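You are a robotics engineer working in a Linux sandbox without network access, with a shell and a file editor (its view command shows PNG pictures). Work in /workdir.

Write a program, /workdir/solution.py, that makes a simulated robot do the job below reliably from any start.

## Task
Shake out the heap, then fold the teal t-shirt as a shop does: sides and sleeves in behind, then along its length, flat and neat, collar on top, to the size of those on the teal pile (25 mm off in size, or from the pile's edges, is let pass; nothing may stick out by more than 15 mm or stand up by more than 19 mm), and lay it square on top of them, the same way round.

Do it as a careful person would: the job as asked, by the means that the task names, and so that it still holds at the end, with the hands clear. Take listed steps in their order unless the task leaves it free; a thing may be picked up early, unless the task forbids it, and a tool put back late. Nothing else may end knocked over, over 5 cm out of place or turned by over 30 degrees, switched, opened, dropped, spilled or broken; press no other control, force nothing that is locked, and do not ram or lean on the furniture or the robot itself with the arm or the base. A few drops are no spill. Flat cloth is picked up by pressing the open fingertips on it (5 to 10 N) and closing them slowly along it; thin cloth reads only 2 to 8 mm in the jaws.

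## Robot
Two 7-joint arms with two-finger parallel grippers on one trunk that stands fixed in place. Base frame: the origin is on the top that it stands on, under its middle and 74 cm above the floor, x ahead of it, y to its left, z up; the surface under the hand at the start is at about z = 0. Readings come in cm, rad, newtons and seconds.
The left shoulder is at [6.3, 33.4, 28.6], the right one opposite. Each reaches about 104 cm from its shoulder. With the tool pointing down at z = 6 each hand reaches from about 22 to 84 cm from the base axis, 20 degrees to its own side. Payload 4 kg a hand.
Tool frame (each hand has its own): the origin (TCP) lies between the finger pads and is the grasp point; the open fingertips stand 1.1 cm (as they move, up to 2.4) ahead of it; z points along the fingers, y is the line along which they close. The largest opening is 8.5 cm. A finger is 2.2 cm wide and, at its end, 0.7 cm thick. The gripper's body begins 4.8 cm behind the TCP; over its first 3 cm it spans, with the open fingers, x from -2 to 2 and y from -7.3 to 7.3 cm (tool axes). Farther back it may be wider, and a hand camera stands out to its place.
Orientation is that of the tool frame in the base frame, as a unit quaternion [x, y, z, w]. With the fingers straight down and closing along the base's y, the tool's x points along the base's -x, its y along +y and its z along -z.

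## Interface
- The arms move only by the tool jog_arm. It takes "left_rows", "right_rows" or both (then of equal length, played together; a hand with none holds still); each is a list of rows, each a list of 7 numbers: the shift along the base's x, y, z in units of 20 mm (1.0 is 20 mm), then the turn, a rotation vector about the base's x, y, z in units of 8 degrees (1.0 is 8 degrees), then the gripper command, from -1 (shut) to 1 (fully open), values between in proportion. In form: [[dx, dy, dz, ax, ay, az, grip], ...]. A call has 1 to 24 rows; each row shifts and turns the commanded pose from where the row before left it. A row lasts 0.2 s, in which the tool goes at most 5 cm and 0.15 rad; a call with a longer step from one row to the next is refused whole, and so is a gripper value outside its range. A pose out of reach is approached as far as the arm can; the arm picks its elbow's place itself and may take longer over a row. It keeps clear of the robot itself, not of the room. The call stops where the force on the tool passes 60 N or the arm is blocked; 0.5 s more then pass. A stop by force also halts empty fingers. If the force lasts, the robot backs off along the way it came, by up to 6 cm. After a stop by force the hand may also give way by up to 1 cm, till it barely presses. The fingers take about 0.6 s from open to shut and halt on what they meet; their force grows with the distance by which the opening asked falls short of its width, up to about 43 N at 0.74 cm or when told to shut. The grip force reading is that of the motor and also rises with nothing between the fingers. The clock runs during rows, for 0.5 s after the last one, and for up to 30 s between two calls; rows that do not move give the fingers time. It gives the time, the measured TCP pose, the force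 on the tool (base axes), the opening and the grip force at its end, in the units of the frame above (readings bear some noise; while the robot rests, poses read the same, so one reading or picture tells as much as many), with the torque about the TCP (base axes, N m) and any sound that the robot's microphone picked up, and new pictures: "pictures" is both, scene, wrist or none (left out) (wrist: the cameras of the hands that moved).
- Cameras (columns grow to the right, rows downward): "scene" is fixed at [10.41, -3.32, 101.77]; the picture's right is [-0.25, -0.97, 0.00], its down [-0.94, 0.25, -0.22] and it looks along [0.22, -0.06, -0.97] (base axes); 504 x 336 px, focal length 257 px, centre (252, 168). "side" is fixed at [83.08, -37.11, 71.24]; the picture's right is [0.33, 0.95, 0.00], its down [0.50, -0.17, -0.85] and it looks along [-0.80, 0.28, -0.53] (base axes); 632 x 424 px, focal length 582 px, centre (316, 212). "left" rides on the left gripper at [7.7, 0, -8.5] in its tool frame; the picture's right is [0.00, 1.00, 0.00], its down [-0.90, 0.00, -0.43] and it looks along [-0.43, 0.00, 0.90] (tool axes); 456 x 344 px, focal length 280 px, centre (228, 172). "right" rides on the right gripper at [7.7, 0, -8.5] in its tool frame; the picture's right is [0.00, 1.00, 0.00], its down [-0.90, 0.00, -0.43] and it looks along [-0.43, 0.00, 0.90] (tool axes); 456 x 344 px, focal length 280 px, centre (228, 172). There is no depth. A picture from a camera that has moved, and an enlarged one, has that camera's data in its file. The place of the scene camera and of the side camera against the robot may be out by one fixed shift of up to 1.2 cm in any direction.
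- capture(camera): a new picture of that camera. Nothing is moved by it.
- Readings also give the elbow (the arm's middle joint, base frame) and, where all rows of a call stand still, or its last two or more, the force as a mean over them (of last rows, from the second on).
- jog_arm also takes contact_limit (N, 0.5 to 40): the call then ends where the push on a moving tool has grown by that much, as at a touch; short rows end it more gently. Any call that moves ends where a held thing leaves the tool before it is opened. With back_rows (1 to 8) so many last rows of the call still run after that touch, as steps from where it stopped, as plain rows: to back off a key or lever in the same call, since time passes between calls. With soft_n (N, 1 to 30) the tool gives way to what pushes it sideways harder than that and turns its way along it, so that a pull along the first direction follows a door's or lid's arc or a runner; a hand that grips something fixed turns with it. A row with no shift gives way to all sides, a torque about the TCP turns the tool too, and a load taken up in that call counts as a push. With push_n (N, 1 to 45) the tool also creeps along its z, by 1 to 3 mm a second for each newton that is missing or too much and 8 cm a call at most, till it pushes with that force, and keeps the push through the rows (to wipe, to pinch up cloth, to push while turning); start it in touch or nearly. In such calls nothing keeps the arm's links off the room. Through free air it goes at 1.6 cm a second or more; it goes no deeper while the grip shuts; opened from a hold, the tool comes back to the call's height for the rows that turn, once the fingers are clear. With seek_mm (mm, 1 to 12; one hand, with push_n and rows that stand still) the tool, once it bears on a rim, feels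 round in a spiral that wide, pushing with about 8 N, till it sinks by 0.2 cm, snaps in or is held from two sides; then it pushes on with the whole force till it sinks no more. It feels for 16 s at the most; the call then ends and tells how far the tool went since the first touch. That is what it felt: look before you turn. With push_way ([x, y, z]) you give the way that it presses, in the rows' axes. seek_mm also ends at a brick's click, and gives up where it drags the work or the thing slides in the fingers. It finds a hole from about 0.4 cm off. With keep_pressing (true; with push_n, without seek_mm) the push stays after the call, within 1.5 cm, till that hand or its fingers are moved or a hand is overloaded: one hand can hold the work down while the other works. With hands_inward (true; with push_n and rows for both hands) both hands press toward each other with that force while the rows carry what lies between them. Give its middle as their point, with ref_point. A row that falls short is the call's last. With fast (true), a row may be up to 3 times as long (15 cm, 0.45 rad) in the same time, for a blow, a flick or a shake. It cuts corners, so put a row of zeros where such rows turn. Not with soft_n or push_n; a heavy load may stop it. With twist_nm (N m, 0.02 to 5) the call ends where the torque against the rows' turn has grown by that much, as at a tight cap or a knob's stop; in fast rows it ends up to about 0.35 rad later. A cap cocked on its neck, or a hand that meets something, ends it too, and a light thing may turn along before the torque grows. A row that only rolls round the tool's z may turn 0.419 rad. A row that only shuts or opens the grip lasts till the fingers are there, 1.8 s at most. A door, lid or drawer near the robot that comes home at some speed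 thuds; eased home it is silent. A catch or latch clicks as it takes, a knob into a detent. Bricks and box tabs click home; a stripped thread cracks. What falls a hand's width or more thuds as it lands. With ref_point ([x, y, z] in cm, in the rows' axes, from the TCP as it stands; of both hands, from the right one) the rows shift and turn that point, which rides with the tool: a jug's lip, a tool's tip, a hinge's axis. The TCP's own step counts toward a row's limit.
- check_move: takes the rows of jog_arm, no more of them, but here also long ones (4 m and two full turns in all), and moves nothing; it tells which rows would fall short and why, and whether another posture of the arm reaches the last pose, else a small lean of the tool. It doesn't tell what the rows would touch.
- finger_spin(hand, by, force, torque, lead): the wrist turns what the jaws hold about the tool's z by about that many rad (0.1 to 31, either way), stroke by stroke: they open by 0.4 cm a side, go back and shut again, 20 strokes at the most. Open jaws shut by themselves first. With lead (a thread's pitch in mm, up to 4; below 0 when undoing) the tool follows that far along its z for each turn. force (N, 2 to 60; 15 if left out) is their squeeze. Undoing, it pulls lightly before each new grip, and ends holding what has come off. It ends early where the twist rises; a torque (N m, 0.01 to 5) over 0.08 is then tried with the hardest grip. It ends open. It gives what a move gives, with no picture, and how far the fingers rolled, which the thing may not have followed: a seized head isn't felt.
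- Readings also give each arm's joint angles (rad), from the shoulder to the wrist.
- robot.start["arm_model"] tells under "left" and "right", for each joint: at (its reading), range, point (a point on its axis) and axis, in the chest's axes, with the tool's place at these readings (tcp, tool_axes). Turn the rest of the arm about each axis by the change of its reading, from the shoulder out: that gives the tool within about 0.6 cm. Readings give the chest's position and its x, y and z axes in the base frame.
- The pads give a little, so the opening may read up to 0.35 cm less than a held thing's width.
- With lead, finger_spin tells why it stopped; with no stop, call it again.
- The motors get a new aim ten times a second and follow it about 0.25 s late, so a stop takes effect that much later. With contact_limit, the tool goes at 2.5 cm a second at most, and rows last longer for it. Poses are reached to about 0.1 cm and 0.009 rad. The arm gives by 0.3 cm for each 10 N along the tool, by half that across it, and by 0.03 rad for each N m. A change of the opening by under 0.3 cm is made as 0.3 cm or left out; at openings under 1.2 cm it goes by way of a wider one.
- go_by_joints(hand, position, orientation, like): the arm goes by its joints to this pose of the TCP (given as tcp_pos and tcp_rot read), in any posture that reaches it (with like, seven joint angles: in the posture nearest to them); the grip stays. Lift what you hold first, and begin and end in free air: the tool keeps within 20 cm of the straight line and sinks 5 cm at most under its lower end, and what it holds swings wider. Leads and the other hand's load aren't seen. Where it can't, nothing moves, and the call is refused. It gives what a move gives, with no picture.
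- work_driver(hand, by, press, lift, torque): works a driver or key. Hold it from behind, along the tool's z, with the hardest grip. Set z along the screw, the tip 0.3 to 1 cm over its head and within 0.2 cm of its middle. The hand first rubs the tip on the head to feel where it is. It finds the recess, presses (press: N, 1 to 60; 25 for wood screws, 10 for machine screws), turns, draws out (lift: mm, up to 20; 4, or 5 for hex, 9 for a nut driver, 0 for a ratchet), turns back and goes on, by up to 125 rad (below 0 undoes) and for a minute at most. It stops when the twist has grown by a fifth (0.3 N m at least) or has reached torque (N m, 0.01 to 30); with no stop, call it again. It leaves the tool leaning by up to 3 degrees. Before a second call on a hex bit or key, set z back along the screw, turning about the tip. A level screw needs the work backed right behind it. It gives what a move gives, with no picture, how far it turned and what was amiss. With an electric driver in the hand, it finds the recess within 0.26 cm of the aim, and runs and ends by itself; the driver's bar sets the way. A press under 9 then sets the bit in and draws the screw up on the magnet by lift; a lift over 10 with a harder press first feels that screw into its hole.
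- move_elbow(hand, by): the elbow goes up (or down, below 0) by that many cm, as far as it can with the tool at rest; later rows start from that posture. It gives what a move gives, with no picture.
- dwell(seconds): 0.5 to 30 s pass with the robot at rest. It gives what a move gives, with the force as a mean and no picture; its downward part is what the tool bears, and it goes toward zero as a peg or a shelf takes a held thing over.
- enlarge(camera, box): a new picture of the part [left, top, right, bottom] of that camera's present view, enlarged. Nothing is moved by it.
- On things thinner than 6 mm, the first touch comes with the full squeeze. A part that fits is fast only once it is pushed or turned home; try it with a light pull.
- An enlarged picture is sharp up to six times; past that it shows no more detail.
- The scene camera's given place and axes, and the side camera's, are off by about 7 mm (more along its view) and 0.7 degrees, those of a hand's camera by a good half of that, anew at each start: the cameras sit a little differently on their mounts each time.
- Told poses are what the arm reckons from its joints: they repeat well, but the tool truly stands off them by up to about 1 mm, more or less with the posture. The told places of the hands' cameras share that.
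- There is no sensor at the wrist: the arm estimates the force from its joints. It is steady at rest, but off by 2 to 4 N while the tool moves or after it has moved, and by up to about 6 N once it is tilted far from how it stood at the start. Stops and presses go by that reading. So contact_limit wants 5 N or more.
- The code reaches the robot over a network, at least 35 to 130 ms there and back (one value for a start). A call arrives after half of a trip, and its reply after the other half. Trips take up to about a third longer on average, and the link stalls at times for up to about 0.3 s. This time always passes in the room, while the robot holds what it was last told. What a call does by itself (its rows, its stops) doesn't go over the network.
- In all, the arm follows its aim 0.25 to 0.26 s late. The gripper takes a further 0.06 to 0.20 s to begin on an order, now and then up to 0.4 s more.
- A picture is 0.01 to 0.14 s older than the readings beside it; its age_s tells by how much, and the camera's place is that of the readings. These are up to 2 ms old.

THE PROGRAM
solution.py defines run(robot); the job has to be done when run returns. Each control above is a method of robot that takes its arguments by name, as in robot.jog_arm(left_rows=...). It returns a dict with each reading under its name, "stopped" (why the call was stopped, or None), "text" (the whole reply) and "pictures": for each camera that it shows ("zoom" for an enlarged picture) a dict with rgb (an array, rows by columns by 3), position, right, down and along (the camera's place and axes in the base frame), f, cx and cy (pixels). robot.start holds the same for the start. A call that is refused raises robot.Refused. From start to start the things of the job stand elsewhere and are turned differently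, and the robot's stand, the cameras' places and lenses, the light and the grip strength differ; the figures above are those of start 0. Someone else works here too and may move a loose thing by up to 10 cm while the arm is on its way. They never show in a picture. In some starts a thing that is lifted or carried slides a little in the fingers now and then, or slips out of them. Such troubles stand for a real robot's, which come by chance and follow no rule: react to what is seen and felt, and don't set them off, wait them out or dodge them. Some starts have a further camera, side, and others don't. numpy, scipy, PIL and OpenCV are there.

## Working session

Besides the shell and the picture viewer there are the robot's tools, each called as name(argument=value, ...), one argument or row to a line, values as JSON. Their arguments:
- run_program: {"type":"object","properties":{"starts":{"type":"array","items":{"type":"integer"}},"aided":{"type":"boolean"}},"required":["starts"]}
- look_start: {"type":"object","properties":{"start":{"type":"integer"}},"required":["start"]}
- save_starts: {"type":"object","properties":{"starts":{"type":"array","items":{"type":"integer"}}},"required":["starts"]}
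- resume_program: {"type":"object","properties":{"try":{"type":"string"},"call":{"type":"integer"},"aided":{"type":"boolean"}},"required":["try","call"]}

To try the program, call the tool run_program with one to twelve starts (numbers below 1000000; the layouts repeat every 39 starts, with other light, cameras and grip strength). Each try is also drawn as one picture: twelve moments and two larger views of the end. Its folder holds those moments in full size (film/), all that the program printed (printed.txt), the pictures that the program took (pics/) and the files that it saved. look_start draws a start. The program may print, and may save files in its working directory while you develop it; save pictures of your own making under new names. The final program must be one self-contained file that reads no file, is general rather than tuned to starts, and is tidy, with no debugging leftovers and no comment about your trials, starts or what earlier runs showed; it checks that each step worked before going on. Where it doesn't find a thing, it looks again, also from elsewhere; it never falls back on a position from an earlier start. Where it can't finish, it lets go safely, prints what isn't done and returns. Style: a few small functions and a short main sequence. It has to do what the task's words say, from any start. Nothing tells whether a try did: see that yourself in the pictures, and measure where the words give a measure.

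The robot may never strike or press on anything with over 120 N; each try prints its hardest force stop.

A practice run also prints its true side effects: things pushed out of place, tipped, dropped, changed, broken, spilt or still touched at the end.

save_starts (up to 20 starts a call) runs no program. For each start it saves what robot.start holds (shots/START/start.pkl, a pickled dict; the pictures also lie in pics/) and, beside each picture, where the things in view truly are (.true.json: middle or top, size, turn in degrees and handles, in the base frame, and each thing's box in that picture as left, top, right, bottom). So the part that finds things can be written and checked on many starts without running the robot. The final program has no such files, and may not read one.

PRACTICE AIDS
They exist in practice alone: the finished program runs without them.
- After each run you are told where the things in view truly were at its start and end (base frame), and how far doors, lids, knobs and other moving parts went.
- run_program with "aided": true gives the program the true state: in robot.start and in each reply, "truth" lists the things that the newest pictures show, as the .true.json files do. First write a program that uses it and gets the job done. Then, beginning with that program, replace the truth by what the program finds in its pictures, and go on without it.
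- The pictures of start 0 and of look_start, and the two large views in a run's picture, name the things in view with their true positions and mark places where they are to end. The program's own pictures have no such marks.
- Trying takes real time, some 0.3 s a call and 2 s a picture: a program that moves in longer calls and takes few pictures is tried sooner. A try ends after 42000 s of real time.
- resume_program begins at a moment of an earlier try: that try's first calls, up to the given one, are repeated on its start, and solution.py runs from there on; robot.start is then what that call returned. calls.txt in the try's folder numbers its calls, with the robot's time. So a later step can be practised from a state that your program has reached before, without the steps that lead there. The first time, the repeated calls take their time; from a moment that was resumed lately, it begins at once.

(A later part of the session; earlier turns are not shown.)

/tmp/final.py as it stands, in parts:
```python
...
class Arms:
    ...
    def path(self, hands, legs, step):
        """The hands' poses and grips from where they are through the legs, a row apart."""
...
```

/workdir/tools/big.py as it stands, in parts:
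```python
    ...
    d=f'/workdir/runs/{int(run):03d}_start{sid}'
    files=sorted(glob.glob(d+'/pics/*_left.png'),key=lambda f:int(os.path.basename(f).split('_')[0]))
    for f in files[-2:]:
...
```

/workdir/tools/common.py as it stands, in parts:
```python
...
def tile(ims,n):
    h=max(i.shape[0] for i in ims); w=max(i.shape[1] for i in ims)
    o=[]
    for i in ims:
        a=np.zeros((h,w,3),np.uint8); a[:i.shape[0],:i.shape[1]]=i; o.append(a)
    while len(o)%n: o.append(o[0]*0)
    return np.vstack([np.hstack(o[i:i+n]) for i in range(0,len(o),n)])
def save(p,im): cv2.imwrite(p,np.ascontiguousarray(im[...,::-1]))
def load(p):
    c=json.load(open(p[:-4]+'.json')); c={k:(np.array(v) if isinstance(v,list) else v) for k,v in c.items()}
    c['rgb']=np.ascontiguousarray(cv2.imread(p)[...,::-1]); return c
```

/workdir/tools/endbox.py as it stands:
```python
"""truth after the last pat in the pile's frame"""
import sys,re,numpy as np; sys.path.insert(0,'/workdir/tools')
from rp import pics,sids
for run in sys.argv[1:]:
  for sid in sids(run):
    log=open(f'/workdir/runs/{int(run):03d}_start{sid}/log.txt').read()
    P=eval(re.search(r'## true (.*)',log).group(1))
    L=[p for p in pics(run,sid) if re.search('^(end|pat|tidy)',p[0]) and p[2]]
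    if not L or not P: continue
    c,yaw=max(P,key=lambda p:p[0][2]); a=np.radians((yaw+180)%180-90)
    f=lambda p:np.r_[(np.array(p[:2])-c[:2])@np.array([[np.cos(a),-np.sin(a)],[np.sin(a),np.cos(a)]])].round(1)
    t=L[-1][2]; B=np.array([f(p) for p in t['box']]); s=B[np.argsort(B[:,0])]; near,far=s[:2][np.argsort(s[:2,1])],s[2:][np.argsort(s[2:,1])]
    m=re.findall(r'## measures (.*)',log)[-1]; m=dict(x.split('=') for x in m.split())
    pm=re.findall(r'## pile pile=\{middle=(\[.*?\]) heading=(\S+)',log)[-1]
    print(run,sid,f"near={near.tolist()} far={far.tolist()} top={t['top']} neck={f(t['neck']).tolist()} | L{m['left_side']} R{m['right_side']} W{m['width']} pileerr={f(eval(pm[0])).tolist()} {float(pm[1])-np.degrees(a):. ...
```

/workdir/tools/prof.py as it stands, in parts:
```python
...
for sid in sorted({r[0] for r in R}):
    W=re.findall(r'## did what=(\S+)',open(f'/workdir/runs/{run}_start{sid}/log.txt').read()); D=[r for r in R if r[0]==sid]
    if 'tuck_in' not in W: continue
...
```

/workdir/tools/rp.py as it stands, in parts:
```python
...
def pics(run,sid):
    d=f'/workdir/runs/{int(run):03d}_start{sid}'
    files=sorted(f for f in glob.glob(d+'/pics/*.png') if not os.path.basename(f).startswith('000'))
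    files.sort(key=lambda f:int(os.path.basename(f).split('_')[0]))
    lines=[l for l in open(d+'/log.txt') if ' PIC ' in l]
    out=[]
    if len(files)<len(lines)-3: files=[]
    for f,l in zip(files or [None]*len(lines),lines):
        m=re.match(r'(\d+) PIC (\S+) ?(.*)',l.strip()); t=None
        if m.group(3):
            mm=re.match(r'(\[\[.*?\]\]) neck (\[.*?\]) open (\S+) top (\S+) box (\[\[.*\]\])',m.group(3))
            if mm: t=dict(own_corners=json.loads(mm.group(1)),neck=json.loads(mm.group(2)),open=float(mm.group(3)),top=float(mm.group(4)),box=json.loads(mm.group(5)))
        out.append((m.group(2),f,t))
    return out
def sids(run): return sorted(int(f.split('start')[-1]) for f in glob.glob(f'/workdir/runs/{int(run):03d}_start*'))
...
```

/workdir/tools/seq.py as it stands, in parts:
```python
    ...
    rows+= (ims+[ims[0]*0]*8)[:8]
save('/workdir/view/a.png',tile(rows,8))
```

```bash
cd /workdir; python tools/endbox.py 26; python tools/layfit.py 26; for s in 315 317 322 324 326 329 330 335 339 343 348 350; do echo $s; grep -h "## did\|## measures\|## tuck\|TROUBLE\|SHORT\|REFUSED\|SNAG" runs/026_start$s/log.txt | sed 's/## measures //; s/## did what=//; s/_side//g' | cut -c1-130 | awk '/^collar/{m=$0;next} /^##/{print;next} {print "   " $1,$2,$3,m}' | sed 's/faults=\S*//'; done
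```

```text
26 315 near=[[-16.6, -13.3], [-16.6, 12.6]] far=[[16.2, -13.7], [17.2, 11.9]] top=7.4 neck=[-17.6, -0.3] | L-0.12 R0.58 W0.16 pileerr=[-0.3, -0.0] -0.1
26 317 near=[[-14.3, -12.9], [-12.7, 14.1]] far=[[19.3, -14.2], [20.0, 11.6]] top=7.0 neck=[-14.4, 0.4] | L0.49 R0.59 W0.77 pileerr=[0.1, -0.3] -1.2
26 322 near=[[-16.6, -10.6], [-14.7, 15.0]] far=[[17.1, -12.4], [18.1, 13.6]] top=7.3 neck=[-16.9, 2.1] | L0.39 R0.19 W-0.33 pileerr=[0.0, 0.4] 0.4
26 324 near=[[-14.4, -13.4], [-13.6, 13.2]] far=[[18.9, -12.8], [18.5, 12.6]] top=7.1 neck=[-15.6, 0.4] | L-0.53 R0.77 W-0.07 pileerr=[0.3, 0.3] -0.3
26 326 near=[[-13.0, -14.1], [-12.9, 12.8]] far=[[19.3, -13.1], [18.3, 12.1]] top=7.1 neck=[-14.5, -1.2] | L-0.5 R0.5 W-0.6 pileerr=[0.2, -0.6] -1.0
26 329 near=[[-16.1, -12.6], [-15.4, 13.0]] far=[[19.6, -13.7], [18.9, 12.9]] top=7.0 neck=[-16.3, -0.5] | L-0.12 R1.48 W0.75 pileerr=[0.4, 0.1] 0.7
26 330 near=[[-13.3, -13.9], [-14.5, 11.8]] far=[[18.9, -13.1], [18.5, 12.7]] top=6.8 neck=[-14.8, -1.5] | L-0.65 R0.65 W-0.3 pileerr=[0.1, 0.0] -0.0
26 335 near=[[-15.6, -13.3], [-15.8, 13.6]] far=[[18.0, -14.0], [18.4, 12.7]] top=7.1 neck=[-16.9, 1.2] | L0.1 R0.5 W0.0 pileerr=[-0.2, -0.1] -2.0
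26 339 near=[[-13.8, -12.3], [-14.4, 12.5]] far=[[19.5, -12.8], [19.2, 12.6]] top=7.1 neck=[-15.0, -0.7] | L0.48 R-0.32 W-0.13 pileerr=[0.3, -0.1] -1.7
26 343 near=[[-16.2, -13.1], [-16.0, 14.3]] far=[[17.1, -13.4], [17.8, 12.7]] top=7.0 neck=[-16.9, 1.1] | L0.85 R0.65 W0.6 pileerr=[0.1, -0.0] -2.0
26 348 near=[[-15.1, -13.3], [-12.8, 14.8]] far=[[19.1, -12.9], [18.3, 12.5]] top=7.4 neck=[-15.7, 1.4] | L0.33 R0.43 W-1.04 pileerr=[0.5, -0.1] 0.5
26 350 near=[[-14.1, -13.1], [-15.1, 14.3]] far=[[18.7, -12.2], [17.5, 13.3]] top=7.0 neck=[-15.8, 0.0] | L0.17 R0.27 W-0.15 pileerr=[0.4, 0.8] 0.7
  run   sid  skew  lean    sq reach    px    py     h  half   pev    he tneck tnear  them themw    nu    nv nearv  hemv  hemw  hemu  farv  faru  fang     L     R
   26   315  -0.6  -0.8  -3.8  84.1  48.7  39.5  -4.0   9.7  -0.0  -0.1   0.1   1.4   1.0   7.9 -17.1   0.1   0.2   2.6  16.2 -10.4  -0.7  17.0  -2.3  -1.0   0.6
   26   317  -0.2  -0.6  -4.5  84.2  48.3  39.8   4.0   9.9  -0.3  -1.2  -0.2  -0.3  -0.0   8.4 -14.7  -1.5  -1.6  -0.7  16.7  -9.6  -1.2  19.4   1.9  -1.0   1.8
   26   322  -0.8   0.1  -1.4  63.6  41.9  19.5   2.0  10.2   0.4   0.4   0.7  -0.3   0.4  11.0 -16.7   2.2   2.2  -0.9  17.7  -9.8   0.5  17.7  -2.0   0.1   2.3
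   26   324  -0.1   0.1  -2.0  71.9  40.0  30.3   3.0   9.6   0.3  -0.3  -1.5   1.9  -1.8   9.1 -15.3   0.5  -0.6   1.2  12.8  -9.0   0.0  18.6   0.2  -0.8   1.4
   26   326  -0.3   0.0  -2.9  70.7  48.7  23.4   1.0   9.5  -0.6  -1.0   0.2   0.2  -0.6   5.2 -14.2  -1.3  -0.9   0.3  13.2 -11.1  -0.9  19.1  -2.7  -0.5   0.5
   26   329  -0.3  -0.2  -1.7  75.8  49.2  29.3  -6.0  10.6   0.1   0.7  -0.6  -1.4  -0.2  11.6 -16.7   1.7   0.4   0.5  19.5  -8.3  -0.2  19.1  -1.3   2.0   2.7
   26   330  -0.4   0.1  -1.7  68.2  48.9  20.0   0.0   9.7   0.0  -0.0   0.2   0.9   1.2   6.0 -14.4  -1.4  -0.8  -0.3  13.1 -11.3  -0.0  18.2  -0.7  -0.7   0.1
   26   335  -0.8  -0.2  -4.4  69.2  50.3  20.2   2.0  10.6  -0.1  -2.0   1.3   1.1  -0.0   9.7 -16.8   1.1   0.7   1.5  18.4  -7.0  -0.7  18.4  -0.3  -0.2  -0.1
   26   339   0.7   1.0  -1.4  63.2  40.9  19.7   3.0   9.5  -0.1  -1.7  -1.8  -0.4  -4.0  12.5 -15.2  -2.0  -1.4  -1.5  16.3  -7.2  -0.7  19.1   1.1  -0.4   0.9
   26   343  -0.6  -0.1  -4.0  68.2  41.3  25.3   2.0  10.3  -0.0  -2.0  -0.0  -0.0  -0.4   8.0 -16.7   1.2   1.1  -0.3  20.3 -10.4  -0.5  17.7  -2.4   0.8   2.1
   26   348   0.1   0.2  -0.9  70.2  52.2  19.8   2.0   9.5  -0.1   0.5  -0.6  -1.7  -1.5   9.8 -15.6   1.4   0.7  -0.3  15.5  -7.8  -0.3  19.0   1.4   0.0   2.2
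   26   350   0.4   0.5  -0.0  67.8  49.2  19.2  -6.0   9.5   0.8   0.7  -1.7  -0.7  -1.2   6.5 -15.6   0.4   0.6   1.4  16.5  -9.9   0.5  18.2   2.1  -0.1   1.5
315
   lay  height collar=-0.69 fold=-0.63 length=-0.04 left=-1.02 right=0.58 width=-1.04 outline=0.52 height=2.13
   pat_lumps how=[0.5, 4.5] collar=-0.96 fold=-0.93 length=-0.07 left=-0.42 right=0.58 width=-0.44 outline=0.73 height=1.1
## tuck at=[-6.3, -2.1, 1.5] most=[0.0, 0.6]
   tuck_in how=[0.4]  collar=-0.98 fold=-0.93 length=-0.05 left=-0.42 right=-0.02 width=-1.04 outline=0.66 height=1.6
   pat_lumps how=[0.6, 1.5] collar=-1.05 fold=-0.93 length=0.02 left=-0.12 right=0.58 width=0.16 outline=0.48 height=1.0
317
   lay  height collar=2.1 fold=1.35 length=-0.85 left=-1.01 right=1.79 width=0.47 outline=1.09 height=2.52
   pat_lumps how=[0.5, 4.5] collar=2.14 fold=1.05 length=-1.2 left=-0.71 right=2.39 width=1.07 outline=0.73 height=1.02
## tuck at=[-11.4, -8.4, -5.7, -3.0, -0.3, 2.4] most=[0.0, 2.7]
   tuck_in how=[0.4]  collar=2.43 fold=0.45 length=-2.08 left=1.39 right=-0.31 width=-0.13 outline=1.03 height=1.8
   pat_lumps how=[0.6, 1.5] collar=2.31 fold=1.35 length=-1.06 left=1.69 right=0.59 width=1.67 outline=0.72 height=1.3
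## tuck at=[-10.5] most=[1.7, 0.6]
   tuck_in how=[1.0]  collar=2.28 fold=1.35 length=-1.03 left=0.49 right=0.59 width=0.47 outline=0.63 height=1.9
   pat_lumps how=[0.8, 4.5] collar=2.27 fold=1.65 length=-0.72 left=0.49 right=0.59 width=0.77 outline=0.89 height=1.0
322
   lay  height collar=-0.09 fold=-0.82 length=-0.84 left=0.09 right=2.29 width=1.77 outline=1.41 height=2.18
   pat_lumps how=[0.5, 4.5] collar=-0.17 fold=-0.82 length=-0.75 left=0.69 right=1.69 width=1.77 outline=0.76 height=1.6
## tuck at=[-7.8, -5.1, -2.4, 0.3] most=[0.7, 1.7]
   tuck_in how=[0.4]  collar=-0.24 fold=-1.12 length=-0.98 left=0.09 right=-0.41 width=-1.53 outline=0.76 height=2.58
   pat_lumps how=[0.6, 1.5] collar=-0.37 fold=-1.12 length=-0.85 left=0.69 right=1.09 width=0.87 outline=1.29 height=1.18
## tuck at=[-5.7] most=[0.7, 1.1]
   tuck_in how=[1.0]  collar=-0.39 fold=-1.42 length=-1.13 left=0.39 right=-0.11 width=-0.63 outline=0.94 height=1.78
   pat_lumps how=[0.8, 4.5] collar=-0.4 fold=-1.12 length=-0.82 left=0.39 right=0.19 width=-0.33 outline=0.84 height=1.38
   pat_lumps how=[1.0, 1.5] collar=-0.4 fold=-0.82 length=-0.52 left=0.39 right=0.19 width=-0.33 outline=0.69 height=1.18
324
## REFUSED hand=left p=[14.9, 4.2, 15.4]
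   lay  height collar=0.87 fold=1.38 length=0.41 left=-0.83 right=1.37 width=-0.07 outline=0.81 height=2.58
   pat_lumps how=[0.5, 4.5] collar=0.77 fold=1.08 length=0.2 left=-0.83 right=1.37 width=0.23 outline=0.62 height=1.2
## tuck at=[-13.5, -10.8, -6.3, -3.3, -0.6] most=[0.0, 1.4]
   tuck_in how=[0.4]  collar=0.75 fold=1.38 length=0.52 left=-0.53 right=0.17 width=-0.97 outline=0.8 height=1.98
   pat_lumps how=[0.6, 1.5] collar=0.68 fold=1.38 length=0.59 left=-0.53 right=1.07 width=-0.07 outline=0.84 height=1.2
## tuck at=[-5.4] most=[0.0, 1.1]
   tuck_in how=[1.0]  collar=0.77 fold=1.38 length=0.51 left=-0.53 right=0.17 width=-0.97 outline=0.84 height=1.8
   pat_lumps how=[0.8, 4.5] collar=0.69 fold=0.78 length=-0.01 left=-0.83 right=1.67 width=0.53 outline=1.18 height=1.2
## tuck at=[-4.5] most=[0.0, 1.7]
   tuck_in how=[1.4]  collar=0.73 fold=0.78 length=-0.05 left=-0.53 right=-0.13 width=-1.27 outline=0.85 height=2.0
   pat_lumps how=[1.0, 1.5] collar=0.72 fold=0.78 length=-0.04 left=-0.53 right=0.77 width=-0.07 outline=0.8 height=1.3
326
   lay  collar collar=2.64 fold=1.2 length=-1.54 left=-0.5 right=0.5 width=-0.9 outline=0.75 height=2.13
   pat_lumps how=[0.5, 4.5] collar=2.66 fold=0.6 length=-2.16 left=-0.5 right=0.8 width=0.0 outline=0.65 height=1.2
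## tuck at=[-9.6, -6.9, -4.2, -1.5] most=[0.0, 0.8]
   tuck_in how=[0.4]  collar=2.57 fold=0.3 length=-2.37 left=-0.5 right=-0.4 width=-1.8 outline=0.76 height=2.1
   pat_lumps how=[0.6, 1.5] collar=2.57 fold=0.3 length=-2.37 left=-0.2 right=0.8 width=-0.3 outline=0.76 height=1.3
   pat_lumps how=[0.8, 4.5] collar=2.5 fold=0.3 length=-2.3 left=-0.5 right=0.5 width=-0.6 outline=0.72 height=1.4
   pat_lumps how=[1.0, 1.5] collar=2.41 fold=0.3 length=-2.21 left=-0.5 right=0.5 width=-0.6 outline=0.57 height=1.23
329
   lay  right collar=0.19 fold=1.59 length=1.3 left=1.98 right=2.68 width=3.45 outline=1.91 height=2.71
   pat_lumps how=[0.5, 4.5] collar=0.09 fold=1.59 length=1.41 left=1.68 right=1.18 width=2.25 outline=1.44 height=1.61
## tuck at=[-11.4, -8.7, -6.0, -3.3, -0.6, 2.1, 6.9] most=[1.7, 1.2]
   tuck_in how=[0.4]  collar=0.51 fold=1.29 length=0.68 left=-0.42 right=0.88 width=-0.75 outline=0.94 height=3.81
   pat_lumps how=[0.6, 1.5] collar=0.52 fold=0.99 length=0.37 left=-0.12 right=1.48 width=1.05 outline=0.59 height=2.21
## tuck at=[-7.8, -4.8, -1.5] most=[0.0, 1.5]
   tuck_in how=[1.0]  collar=0.51 fold=1.89 length=1.29 left=-0.12 right=1.78 width=1.05 outline=1.11 height=3.41
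   pat_lumps how=[0.8, 4.5] collar=0.49 fold=1.29 length=0.7 left=-0.12 right=0.88 width=0.45 outline=0.5 height=1.91
   pat_lumps how=[1.0, 1.5] collar=0.46 fold=1.29 length=0.73 left=-0.12 right=1.18 width=0.75 outline=0.57 height=1.71
   pat_lumps how=[1.2, 4.5] collar=0.41 fold=1.29 length=0.78 left=-0.12 right=1.18 width=0.75 outline=0.56 height=1.81
   pat_lumps how=[1.4, 1.5] collar=0.42 fold=1.59 length=1.08 left=-0.12 right=1.48 width=0.75 outline=1.09 height=1.81
330
   lay  height collar=1.89 fold=-0.15 length=-2.14 left=-0.65 right=0.05 width=-1.2 outline=0.78 height=3.42
   pat_lumps how=[0.5, 4.5] collar=1.93 fold=-0.15 length=-2.18 left=-0.65 right=0.35 width=-0.6 outline=0.52 height=1.32
   pat_lumps how=[0.6, 1.5] collar=1.93 fold=0.45 length=-1.58 left=-0.95 right=0.65 width=-1.2 outline=0.55 height=1.12
   pat_lumps how=[0.8, 4.5] collar=1.97 fold=0.45 length=-1.62 left=-0.65 right=0.35 width=-0.6 outline=0.62 height=2.5
   pat_lumps how=[1.0, 1.5] collar=1.93 fold=0.15 length=-1.88 left=-0.65 right=0.65 width=-0.3 outline=0.6 height=1.32
335
   lay  height collar=-0.6 fold=1.5 length=2.0 left=-0.2 right=-0.1 width=-0.9 outline=1.08 height=3.31
   pat_lumps how=[0.5, 4.5] collar=-0.84 fold=0.3 length=1.04 left=-0.2 right=0.8 width=0.3 outline=0.86 height=4.31
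## tuck at=[-10.8, -5.1] most=[0.0, 0.8]
   tuck_in how=[0.4]  collar=-0.81 fold=1.2 length=1.91 left=0.1 right=-0.7 width=-1.5 outline=0.93 height=2.61
   pat_lumps how=[0.6, 1.5] collar=-0.78 fold=0.6 length=1.28 left=-0.2 right=0.2 width=-0.6 outline=0.76 height=1.81
   pat_lumps how=[0.8, 4.5] collar=-0.79 fold=0.9 length=1.59 left=0.1 right=0.2 width=0.0 outline=0.55 height=1.91
   pat_lumps how=[1.0, 1.5] collar=-0.7 fold=1.5 length=2.1 left=0.4 right=0.2 width=-0.3 outline=0.86 height=5.61
   pat_lumps how=[1.2, 4.5] collar=-0.75 fold=0.6 length=1.25 left=0.1 right=1.4 width=1.2 outline=1.0 height=5.11
   pat_lumps how=[1.4, 1.5] collar=-0.76 fold=0.3 length=0.96 left=0.1 right=0.5 width=0.0 outline=0.69 height=5.31
339
   lay  height collar=1.22 fold=0.96 length=-0.36 left=-0.42 right=0.88 width=-0.13 outline=0.94 height=3.15
   pat_lumps how=[0.5, 4.5] collar=1.07 fold=0.36 length=-0.81 left=-0.42 right=1.48 width=0.47 outline=0.8 height=1.55
## tuck at=[-12.0, -7.5, -4.8, -1.5, 1.2] most=[0.0, 1.5]
   tuck_in how=[0.4]  collar=1.3 fold=1.26 length=-0.14 left=0.48 right=-0.62 width=-1.03 outline=0.76 height=2.65
   pat_lumps how=[0.6, 1.5] collar=1.41 fold=0.96 length=-0.55 left=0.48 right=-0.32 width=-0.13 outline=0.65 height=1.45
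   pat_lumps how=[0.8, 4.5] collar=1.42 fold=1.26 length=-0.26 left=0.48 right=-0.32 width=-0.13 outline=0.83 height=1.35
   pat_lumps how=[1.0, 1.5] collar=1.39 fold=0.96 length=-0.53 left=0.48 right=-0.32 width=-0.13 outline=0.6 height=1.25
343
   lay  height collar=-0.29 fold=0.6 length=0.79 left=0.85 right=2.15 width=2.1 outline=1.36 height=2.43
   pat_lumps how=[0.5, 4.5] collar=-0.53 fold=-0.6 length=-0.17 left=2.35 right=2.75 width=4.8 outline=1.2 height=1.53
## tuck at=[-12.6, -8.4, -5.7, -0.9, 1.8] most=[2.4, 2.8]
   tuck_in how=[0.4]  collar=-0.52 fold=-0.3 length=0.12 left=0.25 right=0.35 width=-0.6 outline=1.11 height=2.93
   pat_lumps how=[0.6, 1.5] collar=-0.58 fold=-0.6 length=-0.12 left=0.85 right=1.55 width=1.8 outline=1.47 height=1.83
## tuck at=[-6.9, -4.2] most=[0.9, 1.6]
   tuck_in how=[1.0]  collar=-0.6 fold=-0.6 length=-0.1 left=1.15 right=0.65 width=0.3 outline=1.33 height=2.43
   pat_lumps how=[0.8, 4.5] collar=-0.6 fold=-0.6 length=-0.1 left=1.45 right=0.95 width=1.2 outline=1.53 height=3.33
## tuck at=[-13.5, 0.6] most=[1.5, 1.0]
   tuck_in how=[1.4]  collar=-0.66 fold=-0.6 length=-0.04 left=0.55 right=0.95 width=0.9 outline=1.01 height=1.43
   pat_lumps how=[1.0, 1.5] collar=-0.48 fold=-0.6 length=-0.22 left=0.85 right=0.65 width=0.6 outline=0.89 height=1.1
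348
   lay  outline collar=0.49 fold=0.94 length=0.35 left=0.03 right=2.23 width=0.76 outline=1.98 height=3.41
   pat_lumps how=[0.5, 4.5] collar=0.37 fold=0.94 length=0.47 left=0.03 right=2.23 width=0.76 outline=1.73 height=1.41
## tuck at=[-3.9, -0.3, 2.4, 5.1] most=[0.0, 2.2]
   tuck_in how=[0.4]  collar=0.41 fold=0.94 length=0.44 left=0.03 right=-0.47 width=-0.74 outline=0.86 height=2.21
   pat_lumps how=[0.6, 1.5] collar=0.27 fold=0.94 length=0.58 left=0.03 right=0.43 width=-0.74 outline=0.81 height=1.31
   pat_lumps how=[0.8, 4.5] collar=0.28 fold=0.94 length=0.56 left=0.33 right=0.43 width=-1.04 outline=0.78 height=1.21
350
   lay  height collar=1.01 fold=-0.03 length=-1.14 left=-0.13 right=1.47 width=1.05 outline=0.91 height=2.35
   pat_lumps how=[0.5, 4.5] collar=1.0 fold=-0.03 length=-1.13 left=0.77 right=1.77 width=1.35 outline=1.56 height=1.15
## tuck at=[-12.0, -6.9, -3.0, 0.0, 2.7] most=[0.8, 1.8]
   tuck_in how=[0.4]  collar=0.99 fold=-0.03 length=-1.12 left=-0.73 right=-0.93 width=-1.95 outline=0.63 height=2.45
   pat_lumps how=[0.6, 1.5] collar=1.0 fold=-0.03 length=-1.12 left=0.17 right=0.27 width=-0.45 outline=0.75 height=1.4
   pat_lumps how=[0.8, 4.5] collar=0.99 fold=-0.03 length=-1.12 left=0.17 right=0.27 width=-0.45 outline=0.59 height=1.4
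   pat_lumps how=[1.0, 1.5] collar=1.03 fold=-0.03 length=-1.16 left=0.17 right=0.27 width=-0.15 outline=0.72 height=1.1
```

```bash
cd /workdir; cat > tools/ends.py <<'E'
"""ends.py RUN: last left picture of every try (log-free)"""
import sys,os; sys.path.insert(0,os.path.dirname(__file__))
from rp import *
run=sys.argv[1]; ims=[]
for sid in sids(run):
    d=f'/workdir/runs/{int(run):03d}_start{sid}'
    files=sorted(glob.glob(d+'/pics/*_left.png'),key=lambda f:int(os.path.basename(f).split('_')[0]))
    im=load(files[-1])['rgb'][5:290,100:360].astype(float); im=np.uint8(np.clip(im*150/np.median(im[100:200,80:160,1]),0,255))
    im=cv2.resize(im,None,fx=1.75,fy=1.75,interpolation=cv2.INTER_CUBIC); cv2.putText(im,str(sid),(3,16),0,0.6,(255,0,255),2); ims.append(im)
save('/workdir/view/a.png',tile(ims,4))
E
python tools/ends.py 26
```

```text
(no output)
```

View /workdir/view/a.png

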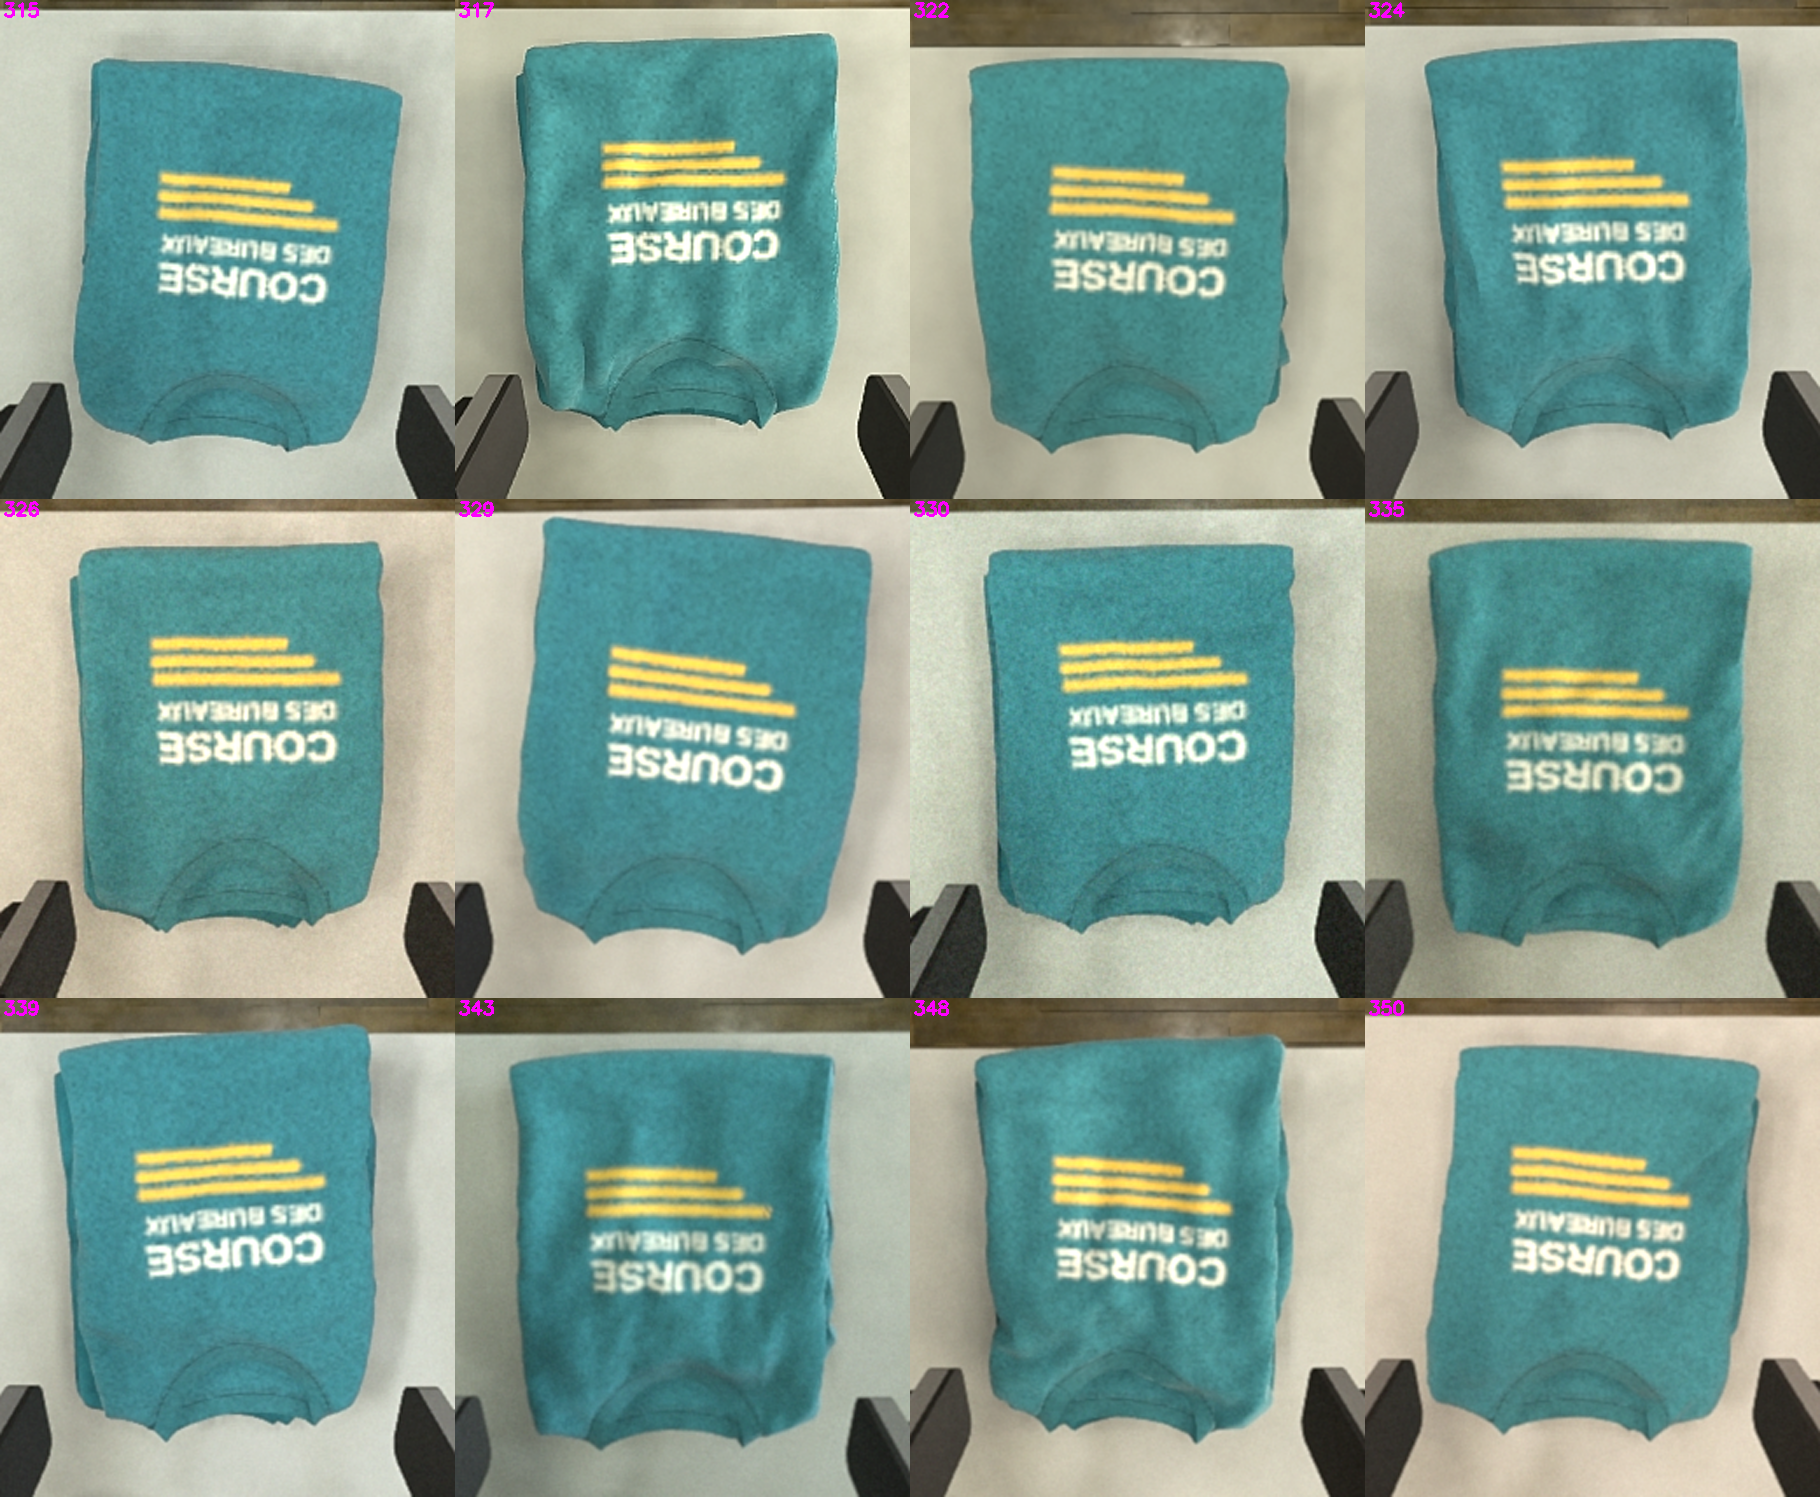

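```bash
cd /workdir; python - <<'E'
import json,glob
f=glob.glob('shots/0/pics/*scene.true.json')[0]; d=json.load(open(f))
for t in d['things']: print(json.dumps(t)[:900])
print({k:v for k,v in d.items() if k!='things'})
E
for s in 315 317 322 324 326 329 330 335 339 343 348 350; do echo $s; grep -h "## pile\|## strip\|## half\|## packet\|## corners" runs/026_start$s/log.txt | sed 's/middle=\[[^]]*\]//' | cut -c1-170 | awk 'NR!=1'; done; cat tools/edges.py
```

```text
{"name": "teal t-shirt", "centre": [18.2, -11.7, 4.4], "corners": [[26.0, -20.1, 0.3], [26.8, 2.0, 0.7], [11.3, -0.4, 0.2], [10.8, -18.2, 6.2]], "top_z": 14.5, "own_corners": [[27.6, -12.3, 0.4], [16.8, -13.4, 0.2], [28.1, -0.2, 1.2], [24.0, -18.6, 0.1]], "lies_open": 0.12, "neck": [7.7, -6.9, 0.4], "box": [231, 176, 297, 234]}
{"name": "folded teal t-shirt", "centre": [36.9, 24.4, 2.9], "size": [28.6, 37.2, 2.0], "yaw": 90.0, "tilt": 0, "foot_top_z": [2.0, 3.9], "box": [127, 130, 210, 230]}
{"name": "folded teal t-shirt", "centre": [35.1, 25.3, 0.9], "size": [28.6, 37.2, 2.0], "yaw": 87.0, "tilt": 0, "foot_top_z": [-0.4, 2.2], "box": [135, 136, 208, 231]}
{'time_s': 0.0}
315
## half near=[-12.9, -14.9] edges=[[18.9, 35.6], [66.8, 22.0]]
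## strip box={ heading=87.64 length=69.14 width=26.55} sides=[[-1.9, 23.6], [-1.8, 24.3], [12.5, 24.8], [-0.3, 24.3], [-0.5, 24.5]]
## corners edges=[[19.4, 15.2, 0.0], [39.1, 14.9, 0.0]]
## packet box={ heading=79.16 length=34.33 width=26.62}
## pile pile={ heading=-4.09 length=34.86 width=28.04 top=3.87 hem_y=14.53 print=8.73 far=71.4}
## corners edges=[[51.6, 5.9, 0.0], [32.4, 8.8, 0.0]]
317
## half near=[-12.9, -14.7] edges=[[17.9, 34.8], [65.6, 21.3]]
## strip box={ heading=87.89 length=68.57 width=26.02} sides=[[-1.0, 23.9], [-0.7, 24.9], [11.0, 25.1], [0.1, 25.1], [-0.2, 24.5]]
## corners edges=[[20.7, 14.6, 0.0], [40.3, 14.0, 0.0]]
## packet box={ heading=68.55 length=34.79 width=26.76}
## pile pile={ heading=2.79 length=35.11 width=28.03 top=3.78 hem_y=14.46 print=8.58 far=72.0}
## corners edges=[[55.9, -0.4, 0.0], [37.5, 6.7, 0.0]]
322
## half near=[-12.5, -14.5] edges=[[18.3, 34.9], [66.0, 20.8]]
## strip box={ heading=86.84 length=68.44 width=26.1} sides=[[0.2, 25.3], [0.0, 26.0], [16.9, 25.6], [0.1, 25.5], [-0.3, 25.1]]
## corners edges=[[14.7, -3.1, 0.0], [35.6, -3.9, 0.0]]
## packet box={ heading=81.03 length=35.14 width=27.4}
## pile pile={ heading=2.39 length=35.24 width=28.23 top=3.82 hem_y=-3.05 print=8.76 far=62.4}
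## corners edges=[[51.3, -2.1, 0.0], [31.0, 0.8, 0.0]]
324
## half near=[-14.1, -16.3] edges=[[18.2, 34.4], [66.8, 20.2]]
## strip box={ heading=87.09 length=69.41 width=25.91} sides=[[-0.9, 24.3], [-0.4, 24.8], [14.1, 24.6], [-0.0, 24.6], [-0.3, 24.2]]
## corners edges=[[14.9, 5.0, 0.0], [34.1, 5.6, 0.0]]
## packet box={ heading=80.77 length=35.13 width=25.98}
## pile pile={ heading=2.73 length=35.05 width=28.27 top=3.92 hem_y=7.6 print=8.64 far=62.4}
## corners edges=[[50.1, 8.1, 0.0], [31.0, 10.4, 0.0]]
326
## half near=[-12.7, -14.6] edges=[[17.6, 34.7], [65.1, 20.3]]
## strip box={ heading=88.55 length=67.45 width=25.26} sides=[[-0.1, 24.6], [0.5, 25.2], [11.3, 24.6], [0.2, 24.5], [0.1, 24.2]]
## corners edges=[[21.2, 0.2, 0.0], [40.5, -0.1, 0.0]]
## packet box={ heading=84.03 length=33.64 width=25.77}
## pile pile={ heading=-0.0 length=34.8 width=27.6 top=3.87 hem_y=-0.2 print=8.51 far=72.0}
## corners edges=[[49.0, -0.0, 0.0], [30.2, 1.3, 0.0]]
329
## half near=[-13.0, -15.9] edges=[[18.8, 35.7], [67.4, 20.3]]
## strip box={ heading=90.0 length=69.3 width=26.4} sides=[[-0.1, 26.0], [0.1, 26.2], [7.7, 26.0], [0.0, 25.6], [-0.1, 25.1]]
## corners edges=[[21.1, 5.6, 0.0], [42.2, 5.9, 0.0]]
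## packet box={ heading=84.29 length=36.6 width=28.57}
## pile pile={ heading=-5.31 length=35.81 width=28.65 top=3.69 hem_y=6.36 print=8.81 far=72.9}
## corners edges=[[50.8, 8.0, 0.0], [29.6, 9.1, 0.0]]
330
## half near=[-13.1, -15.8] edges=[[18.5, 35.6], [67.0, 20.7]]
## strip box={ heading=90.0 length=69.6 width=25.2} sides=[[0.2, 24.5], [0.2, 25.2], [10.2, 24.9], [0.0, 24.7], [-0.2, 24.4]]
## corners edges=[[20.9, -3.7, 0.0], [39.9, -3.7, 0.0]]
## packet box={ heading=84.29 length=34.39 width=26.15}
## pile pile={ heading=-0.0 length=35.1 width=27.9 top=3.68 hem_y=-3.05 print=8.54 far=72.3}
## corners edges=[[53.2, -2.5, 0.0], [33.8, -1.1, 0.0]]
335
## half near=[-13.4, -15.3] edges=[[18.2, 35.0], [66.2, 20.5]]
## strip box={ heading=90.35 length=68.52 width=25.58} sides=[[0.2, 25.5], [0.2, 25.7], [7.1, 25.4], [0.2, 25.1], [-0.1, 25.1]]
## corners edges=[[20.4, -3.4, 0.0], [40.9, -3.7, 0.0]]
## packet box={ heading=86.08 length=36.75 width=27.58}
## pile pile={ heading=0.0 length=35.4 width=28.2 top=3.69 hem_y=-2.9 print=8.97 far=72.3}
## corners edges=[[50.3, -1.5, 0.0], [29.2, -0.5, 0.0]]
339
## half near=[-12.6, -14.8] edges=[[18.1, 35.7], [66.9, 21.0]]
## strip box={ heading=86.24 length=69.6 width=25.19} sides=[[0.2, 25.0], [0.1, 25.1], [12.1, 24.9], [0.6, 23.9], [0.0, 23.3]]
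## corners edges=[[15.6, -4.0, 0.0], [33.5, -5.5, 0.0]]
## packet box={ heading=76.41 length=35.7 width=26.47}
## pile pile={ heading=1.33 length=35.28 width=28.03 top=3.85 hem_y=-3.39 print=8.6 far=62.1}
## corners edges=[[51.4, -3.8, 0.0], [33.0, 0.3, 0.0]]
343
## half near=[-12.8, -16.7] edges=[[18.9, 35.1], [66.5, 19.6]]
## strip box={ heading=86.82 length=68.73 width=25.66} sides=[[-0.0, 25.3], [-0.1, 25.3], [13.9, 25.4], [-0.1, 24.7], [0.0, 23.9]]
## corners edges=[[15.3, 1.9, 0.0], [34.6, 0.5, 0.0]]
## packet box={ heading=80.22 length=35.73 width=27.18}
## pile pile={ heading=-0.0 length=35.4 width=28.5 top=3.87 hem_y=2.35 print=8.74 far=62.7}
## corners edges=[[52.0, 3.7, 0.0], [31.6, 6.7, 0.0]]
348
## half near=[-11.7, -13.9] edges=[[18.2, 35.5], [66.3, 21.1]]
## strip box={ heading=90.34 length=68.43 width=25.35} sides=[[-0.1, 24.5], [-0.3, 24.4], [10.1, 24.8], [0.4, 24.7], [-0.1, 24.3]]
## corners edges=[[21.1, -3.7, 0.0], [40.3, -3.1, 0.0]]
## packet box={ heading=81.7 length=35.28 width=27.06}
## pile pile={ heading=2.49 length=34.72 width=27.74 top=3.89 hem_y=-3.27 print=8.51 far=72.6}
## corners edges=[[51.5, -4.8, 0.0], [32.8, -2.4, 0.0]]
350
## half near=[-12.7, -15.1] edges=[[18.1, 35.6], [66.4, 21.0]]
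## strip box={ heading=89.66 length=68.7 width=25.12} sides=[[0.2, 24.8], [0.2, 24.8], [4.7, 25.1], [0.5, 24.8], [0.2, 24.5]]
## corners edges=[[22.0, -3.7, 0.0], [40.7, -4.0, 0.0]]
## packet box={ heading=82.87 length=34.42 width=25.68}
## pile pile={ heading=-5.31 length=34.86 width=28.05 top=3.85 hem_y=-3.01 print=8.59 far=72.3}
## corners edges=[[50.6, -3.0, 0.0], [32.1, -1.1, 0.0]]
"""edges.py RUN index: shirt_on outline of the index-th survey after the lay, over the picture"""
import sys,re,os; sys.path.insert(0,os.path.dirname(__file__))
from rp import *
from types import SimpleNamespace as NS
G={}; exec(open('/workdir/src/core.py').read(),G); way=G['way']
run=sys.argv[1]; idx=int(sys.argv[2]); ims=[]
for sid in sids(run):
    log=open(f'/workdir/runs/{int(run):03d}_start{sid}/log.txt').read()
    E=[p for p in pics(run,sid) if re.search('^(pat|tidy)',p[0])]
    if not E: continue
    m=re.findall(r'## pile pile=\{middle=(\[.*?\]) heading=(\S+) length=(\S+) width=(\S+) top=(\S+) hem_y=\S+ print=(\[.*?\])',log)[-1]
    pile=NS(middle=np.array(eval(m[0])),heading=float(m[1]),length=float(m[2]),width=float(m[3]),top=float(m[4]),print=np.array(eval(m[5])))
    k=(2*idx)%len(E); P=[load(p[1]) for p in E[k:k+2]]; rel=G['Relief'](P,pile); shirt=rel.shirt_on(pile)
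    im=np.uint8(np.clip(G['lookup'](P[0],P[0]['rgb'],rel.xyz+np.clip(rel.z,3,7)[...,None]*G['UP']),0,255))
    im=np.uint8(np.clip(im*(150/np.percentile(im[shirt][:,1],60)),0,255))
    hm=cv2.applyColorMap(np.uint8(np.clip((rel.z-pile.top+2)*50,0,255)),cv2.COLORMAP_JET)[...,::-1]*rel.cloth[...,None]
    out=[]
    for a in (im,hm):
        a=np.ascontiguousarray(cv2.resize(np.uint8(a)[::-1,::-1],None,fx=2,fy=2)); s=cv2.resize(np.uint8(shirt[::-1,::-1]),None,fx=2,fy=2,interpolation=cv2.INTER_NEAREST)
        cv2.drawContours(a,cv2.findContours(s,cv2.RETR_EXTERNAL,cv2.CHAIN_APPROX_NONE)[0],-1,(255,0,255),1); out.append(a)
    a=np.hstack(out); cv2.putText(a,str(sid),(3,14),0,0.5,(255,0,255),2); ims.append(a)
    rows=abs(rel.u[:,0]+7)<5.5
    L,R=(np.where(shirt,s*rel.v,0)[rows].max(1) for s in (1,-1)); pp=rel.print_pose()-pile.print
    t=E[k][2]; n=(np.array(t['neck'])-pile.middle)@way(pile.heading+90) if t else 0
    print(sid,'max L %.1f R %.1f -> %.1f | med L %.1f R %.1f -> %.1f | print v %.1f turn %.1f -> %.1f | true neck %.1f'%(L.max(),R.max(),(L.max()-R.max())/2,np.median(L),np.median(R),(np.median(L)-np.median(R))/2,pp[1],pp[2],pp[1]-17*np.radians(pp[2]),n))
save('/workdir/view/a.png',tile(ims,3))
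```

```bash
cd /workdir; sed -i 's/Pool(6)/Pool(2)/' tools/hcal.py; time python tools/hcal.py 26
```

```text
315 0 true 7.9 stereo 7.9 excess 1.8 at -4.2 11.8 
315 1 true 7.2 stereo 6.9 excess 0.9 at -4.2 10.3 
315 2 true 7.5 stereo 7.2 excess 1.2 at -2.1 -11.9 
315 3 true 7.4 stereo 6.6 excess 0.7 at -7.2 9.4   <<<
317 0 true 8.4 stereo 8.2 excess 2.2 at -0.3 9.7 
317 1 true 7.2 stereo 6.8 excess 0.9 at -7.8 11.5 
317 2 true 7.8 stereo 7.3 excess 1.4 at 1.2 -12.2   <<<
317 3 true 7.2 stereo 6.7 excess 0.9 at 12.6 11.8   <<<
317 4 true 7.8 stereo 7.4 excess 1.5 at -10.2 12.7 
317 5 true 7.0 stereo 6.6 excess 0.8 at 12.9 11.8 
322 0 true 8.0 stereo 7.8 excess 1.8 at -6.9 -11.0 
322 1 true 7.7 stereo 7.2 excess 1.3 at 15.9 12.1   <<<
322 2 true 8.4 stereo 8.4 excess 2.4 at -5.4 -11.9 
322 3 true 7.3 stereo 7.0 excess 1.0 at -6.9 -13.1 
322 4 true 7.7 stereo 7.5 excess 1.5 at -3.9 -12.2 
322 5 true 7.3 stereo 7.0 excess 1.0 at -4.2 1.6 
322 6 true 7.3 stereo 6.8 excess 0.8 at -9.9 13.0   <<<
324 0 true 8.5 stereo 8.4 excess 2.3 at 1.2 10.9 
324 1 true 7.4 stereo 7.0 excess 0.9 at -8.7 11.8 
324 2 true 7.9 stereo 7.8 excess 1.7 at -6.3 -11.9 
324 3 true 7.1 stereo 7.1 excess 1.0 at 5.1 11.8 
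324 4 true 7.5 stereo 7.6 excess 1.5 at -5.4 -11.6 
324 5 true 7.1 stereo 7.0 excess 0.9 at 3.3 11.5 
324 6 true 7.6 stereo 7.8 excess 1.7 at -5.1 -11.6 
324 7 true 7.1 stereo 7.1 excess 1.1 at 4.5 11.5 
326 0 true 7.6 stereo 7.9 excess 1.8 at 0.6 -13.1 
326 1 true 7.5 stereo 6.6 excess 0.9 at -1.5 -7.4   <<<
326 2 true 7.8 stereo 7.7 excess 1.8 at -6.0 -12.5 
326 3 true 7.4 stereo 7.0 excess 1.0 at 13.2 11.5 
326 4 true 7.2 stereo 7.0 excess 1.1 at 12.6 11.8 
326 5 true 7.1 stereo 7.0 excess 0.9 at -7.5 12.1 
329 0 true 8.0 stereo 8.2 excess 2.3 at -2.1 -13.4 
329 1 true 7.0 stereo 7.2 excess 1.3 at -4.5 -14.0 
329 2 true 9.3 stereo 9.4 excess 3.5 at -1.5 -12.5 
329 3 true 7.4 stereo 7.7 excess 1.8 at -1.8 -14.6 
329 4 true 8.6 stereo 9.1 excess 3.2 at -1.8 -13.1   <<<
329 5 true 7.2 stereo 7.5 excess 1.6 at -0.6 -14.6 
329 6 true 7.1 stereo 7.3 excess 1.4 at -3.3 -11.0 
329 7 true 7.0 stereo 7.3 excess 1.4 at -3.0 -11.6 
329 8 true 7.0 stereo 7.4 excess 1.5 at -3.9 -11.6 
330 0 true 8.9 stereo 8.8 excess 2.9 at -3.6 -9.5 
330 1 true 7.1 stereo 6.9 excess 1.0 at 2.1 -13.4 
330 2 true 6.8 stereo 7.2 excess 1.3 at -7.2 11.5 
330 3 true 6.8 stereo 8.0 excess 2.2 at -4.2 11.2   <<<
330 4 true 6.8 stereo 7.3 excess 1.4 at 0.0 11.2   <<<
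335 0 true 8.5 stereo 8.9 excess 3.0 at -4.2 -9.8 
335 1 true 7.4 stereo 9.9 excess 4.0 at -5.1 11.8   <<<
335 2 true 7.8 stereo 8.2 excess 2.3 at -4.5 -10.7 
335 3 true 7.1 stereo 7.4 excess 1.5 at -4.5 10.3 
335 4 true 7.0 stereo 7.5 excess 1.6 at -3.6 12.7   <<<
335 5 true 7.0 stereo 11.2 excess 5.3 at -5.7 10.9   <<<
335 6 true 7.1 stereo 10.7 excess 4.8 at -8.7 11.5   <<<
335 7 true 7.1 stereo 10.9 excess 5.0 at -9.0 11.5   <<<
339 0 true 9.1 stereo 8.9 excess 2.8 at -1.2 7.6 
339 1 true 7.5 stereo 7.3 excess 1.2 at -2.1 4.9 
339 2 true 8.5 stereo 8.3 excess 2.2 at -3.0 -10.7 
339 3 true 7.3 stereo 7.2 excess 1.1 at 9.9 12.1 
339 4 true 7.3 stereo 7.1 excess 1.0 at -3.6 6.1 
339 5 true 7.1 stereo 7.0 excess 0.9 at -3.9 4.3 
343 0 true 8.2 stereo 8.1 excess 2.0 at -6.9 -13.4 
343 1 true 7.3 stereo 7.4 excess 1.3 at 11.4 11.8 
343 2 true 8.7 stereo 8.8 excess 2.7 at -3.0 -11.9 
343 3 true 7.4 stereo 7.6 excess 1.5 at -4.8 -13.1 
343 4 true 8.2 stereo 8.1 excess 2.0 at -5.7 -11.3 
343 5 true 7.0 stereo 7.3 excess 1.2 at -8.4 -7.7 
343 6 true 7.5 stereo 7.2 excess 1.1 at -9.0 10.3 
343 7 true 7.0 stereo 6.5 excess 0.8 at 11.1 11.8   <<<
348 0 true 9.4 stereo 9.2 excess 3.1 at -3.3 7.6 
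348 1 true 7.6 stereo 7.2 excess 1.1 at -4.8 6.7 
348 2 true 8.5 stereo 8.0 excess 1.9 at -1.2 -11.3   <<<
348 3 true 7.4 stereo 7.2 excess 1.1 at -1.2 -12.5 
348 4 true 7.4 stereo 7.0 excess 0.9 at -3.6 7.6 
350 0 true 8.2 stereo 8.1 excess 2.0 at -7.8 9.7 
350 1 true 7.1 stereo 6.9 excess 0.8 at -7.8 10.6 
350 2 true 8.5 stereo 8.2 excess 2.2 at -3.6 -11.6 
350 3 true 7.2 stereo 7.0 excess 1.1 at 9.6 11.5 
350 4 true 7.0 stereo 7.1 excess 1.1 at 9.9 11.5 
350 5 true 7.0 stereo 6.9 excess 0.9 at 9.9 11.5 
0.11025641025641071 -0.09999999999999964 0.8712781273964254
real	0m13.903s
user	0m25.961s
sys	0m0.812s
```

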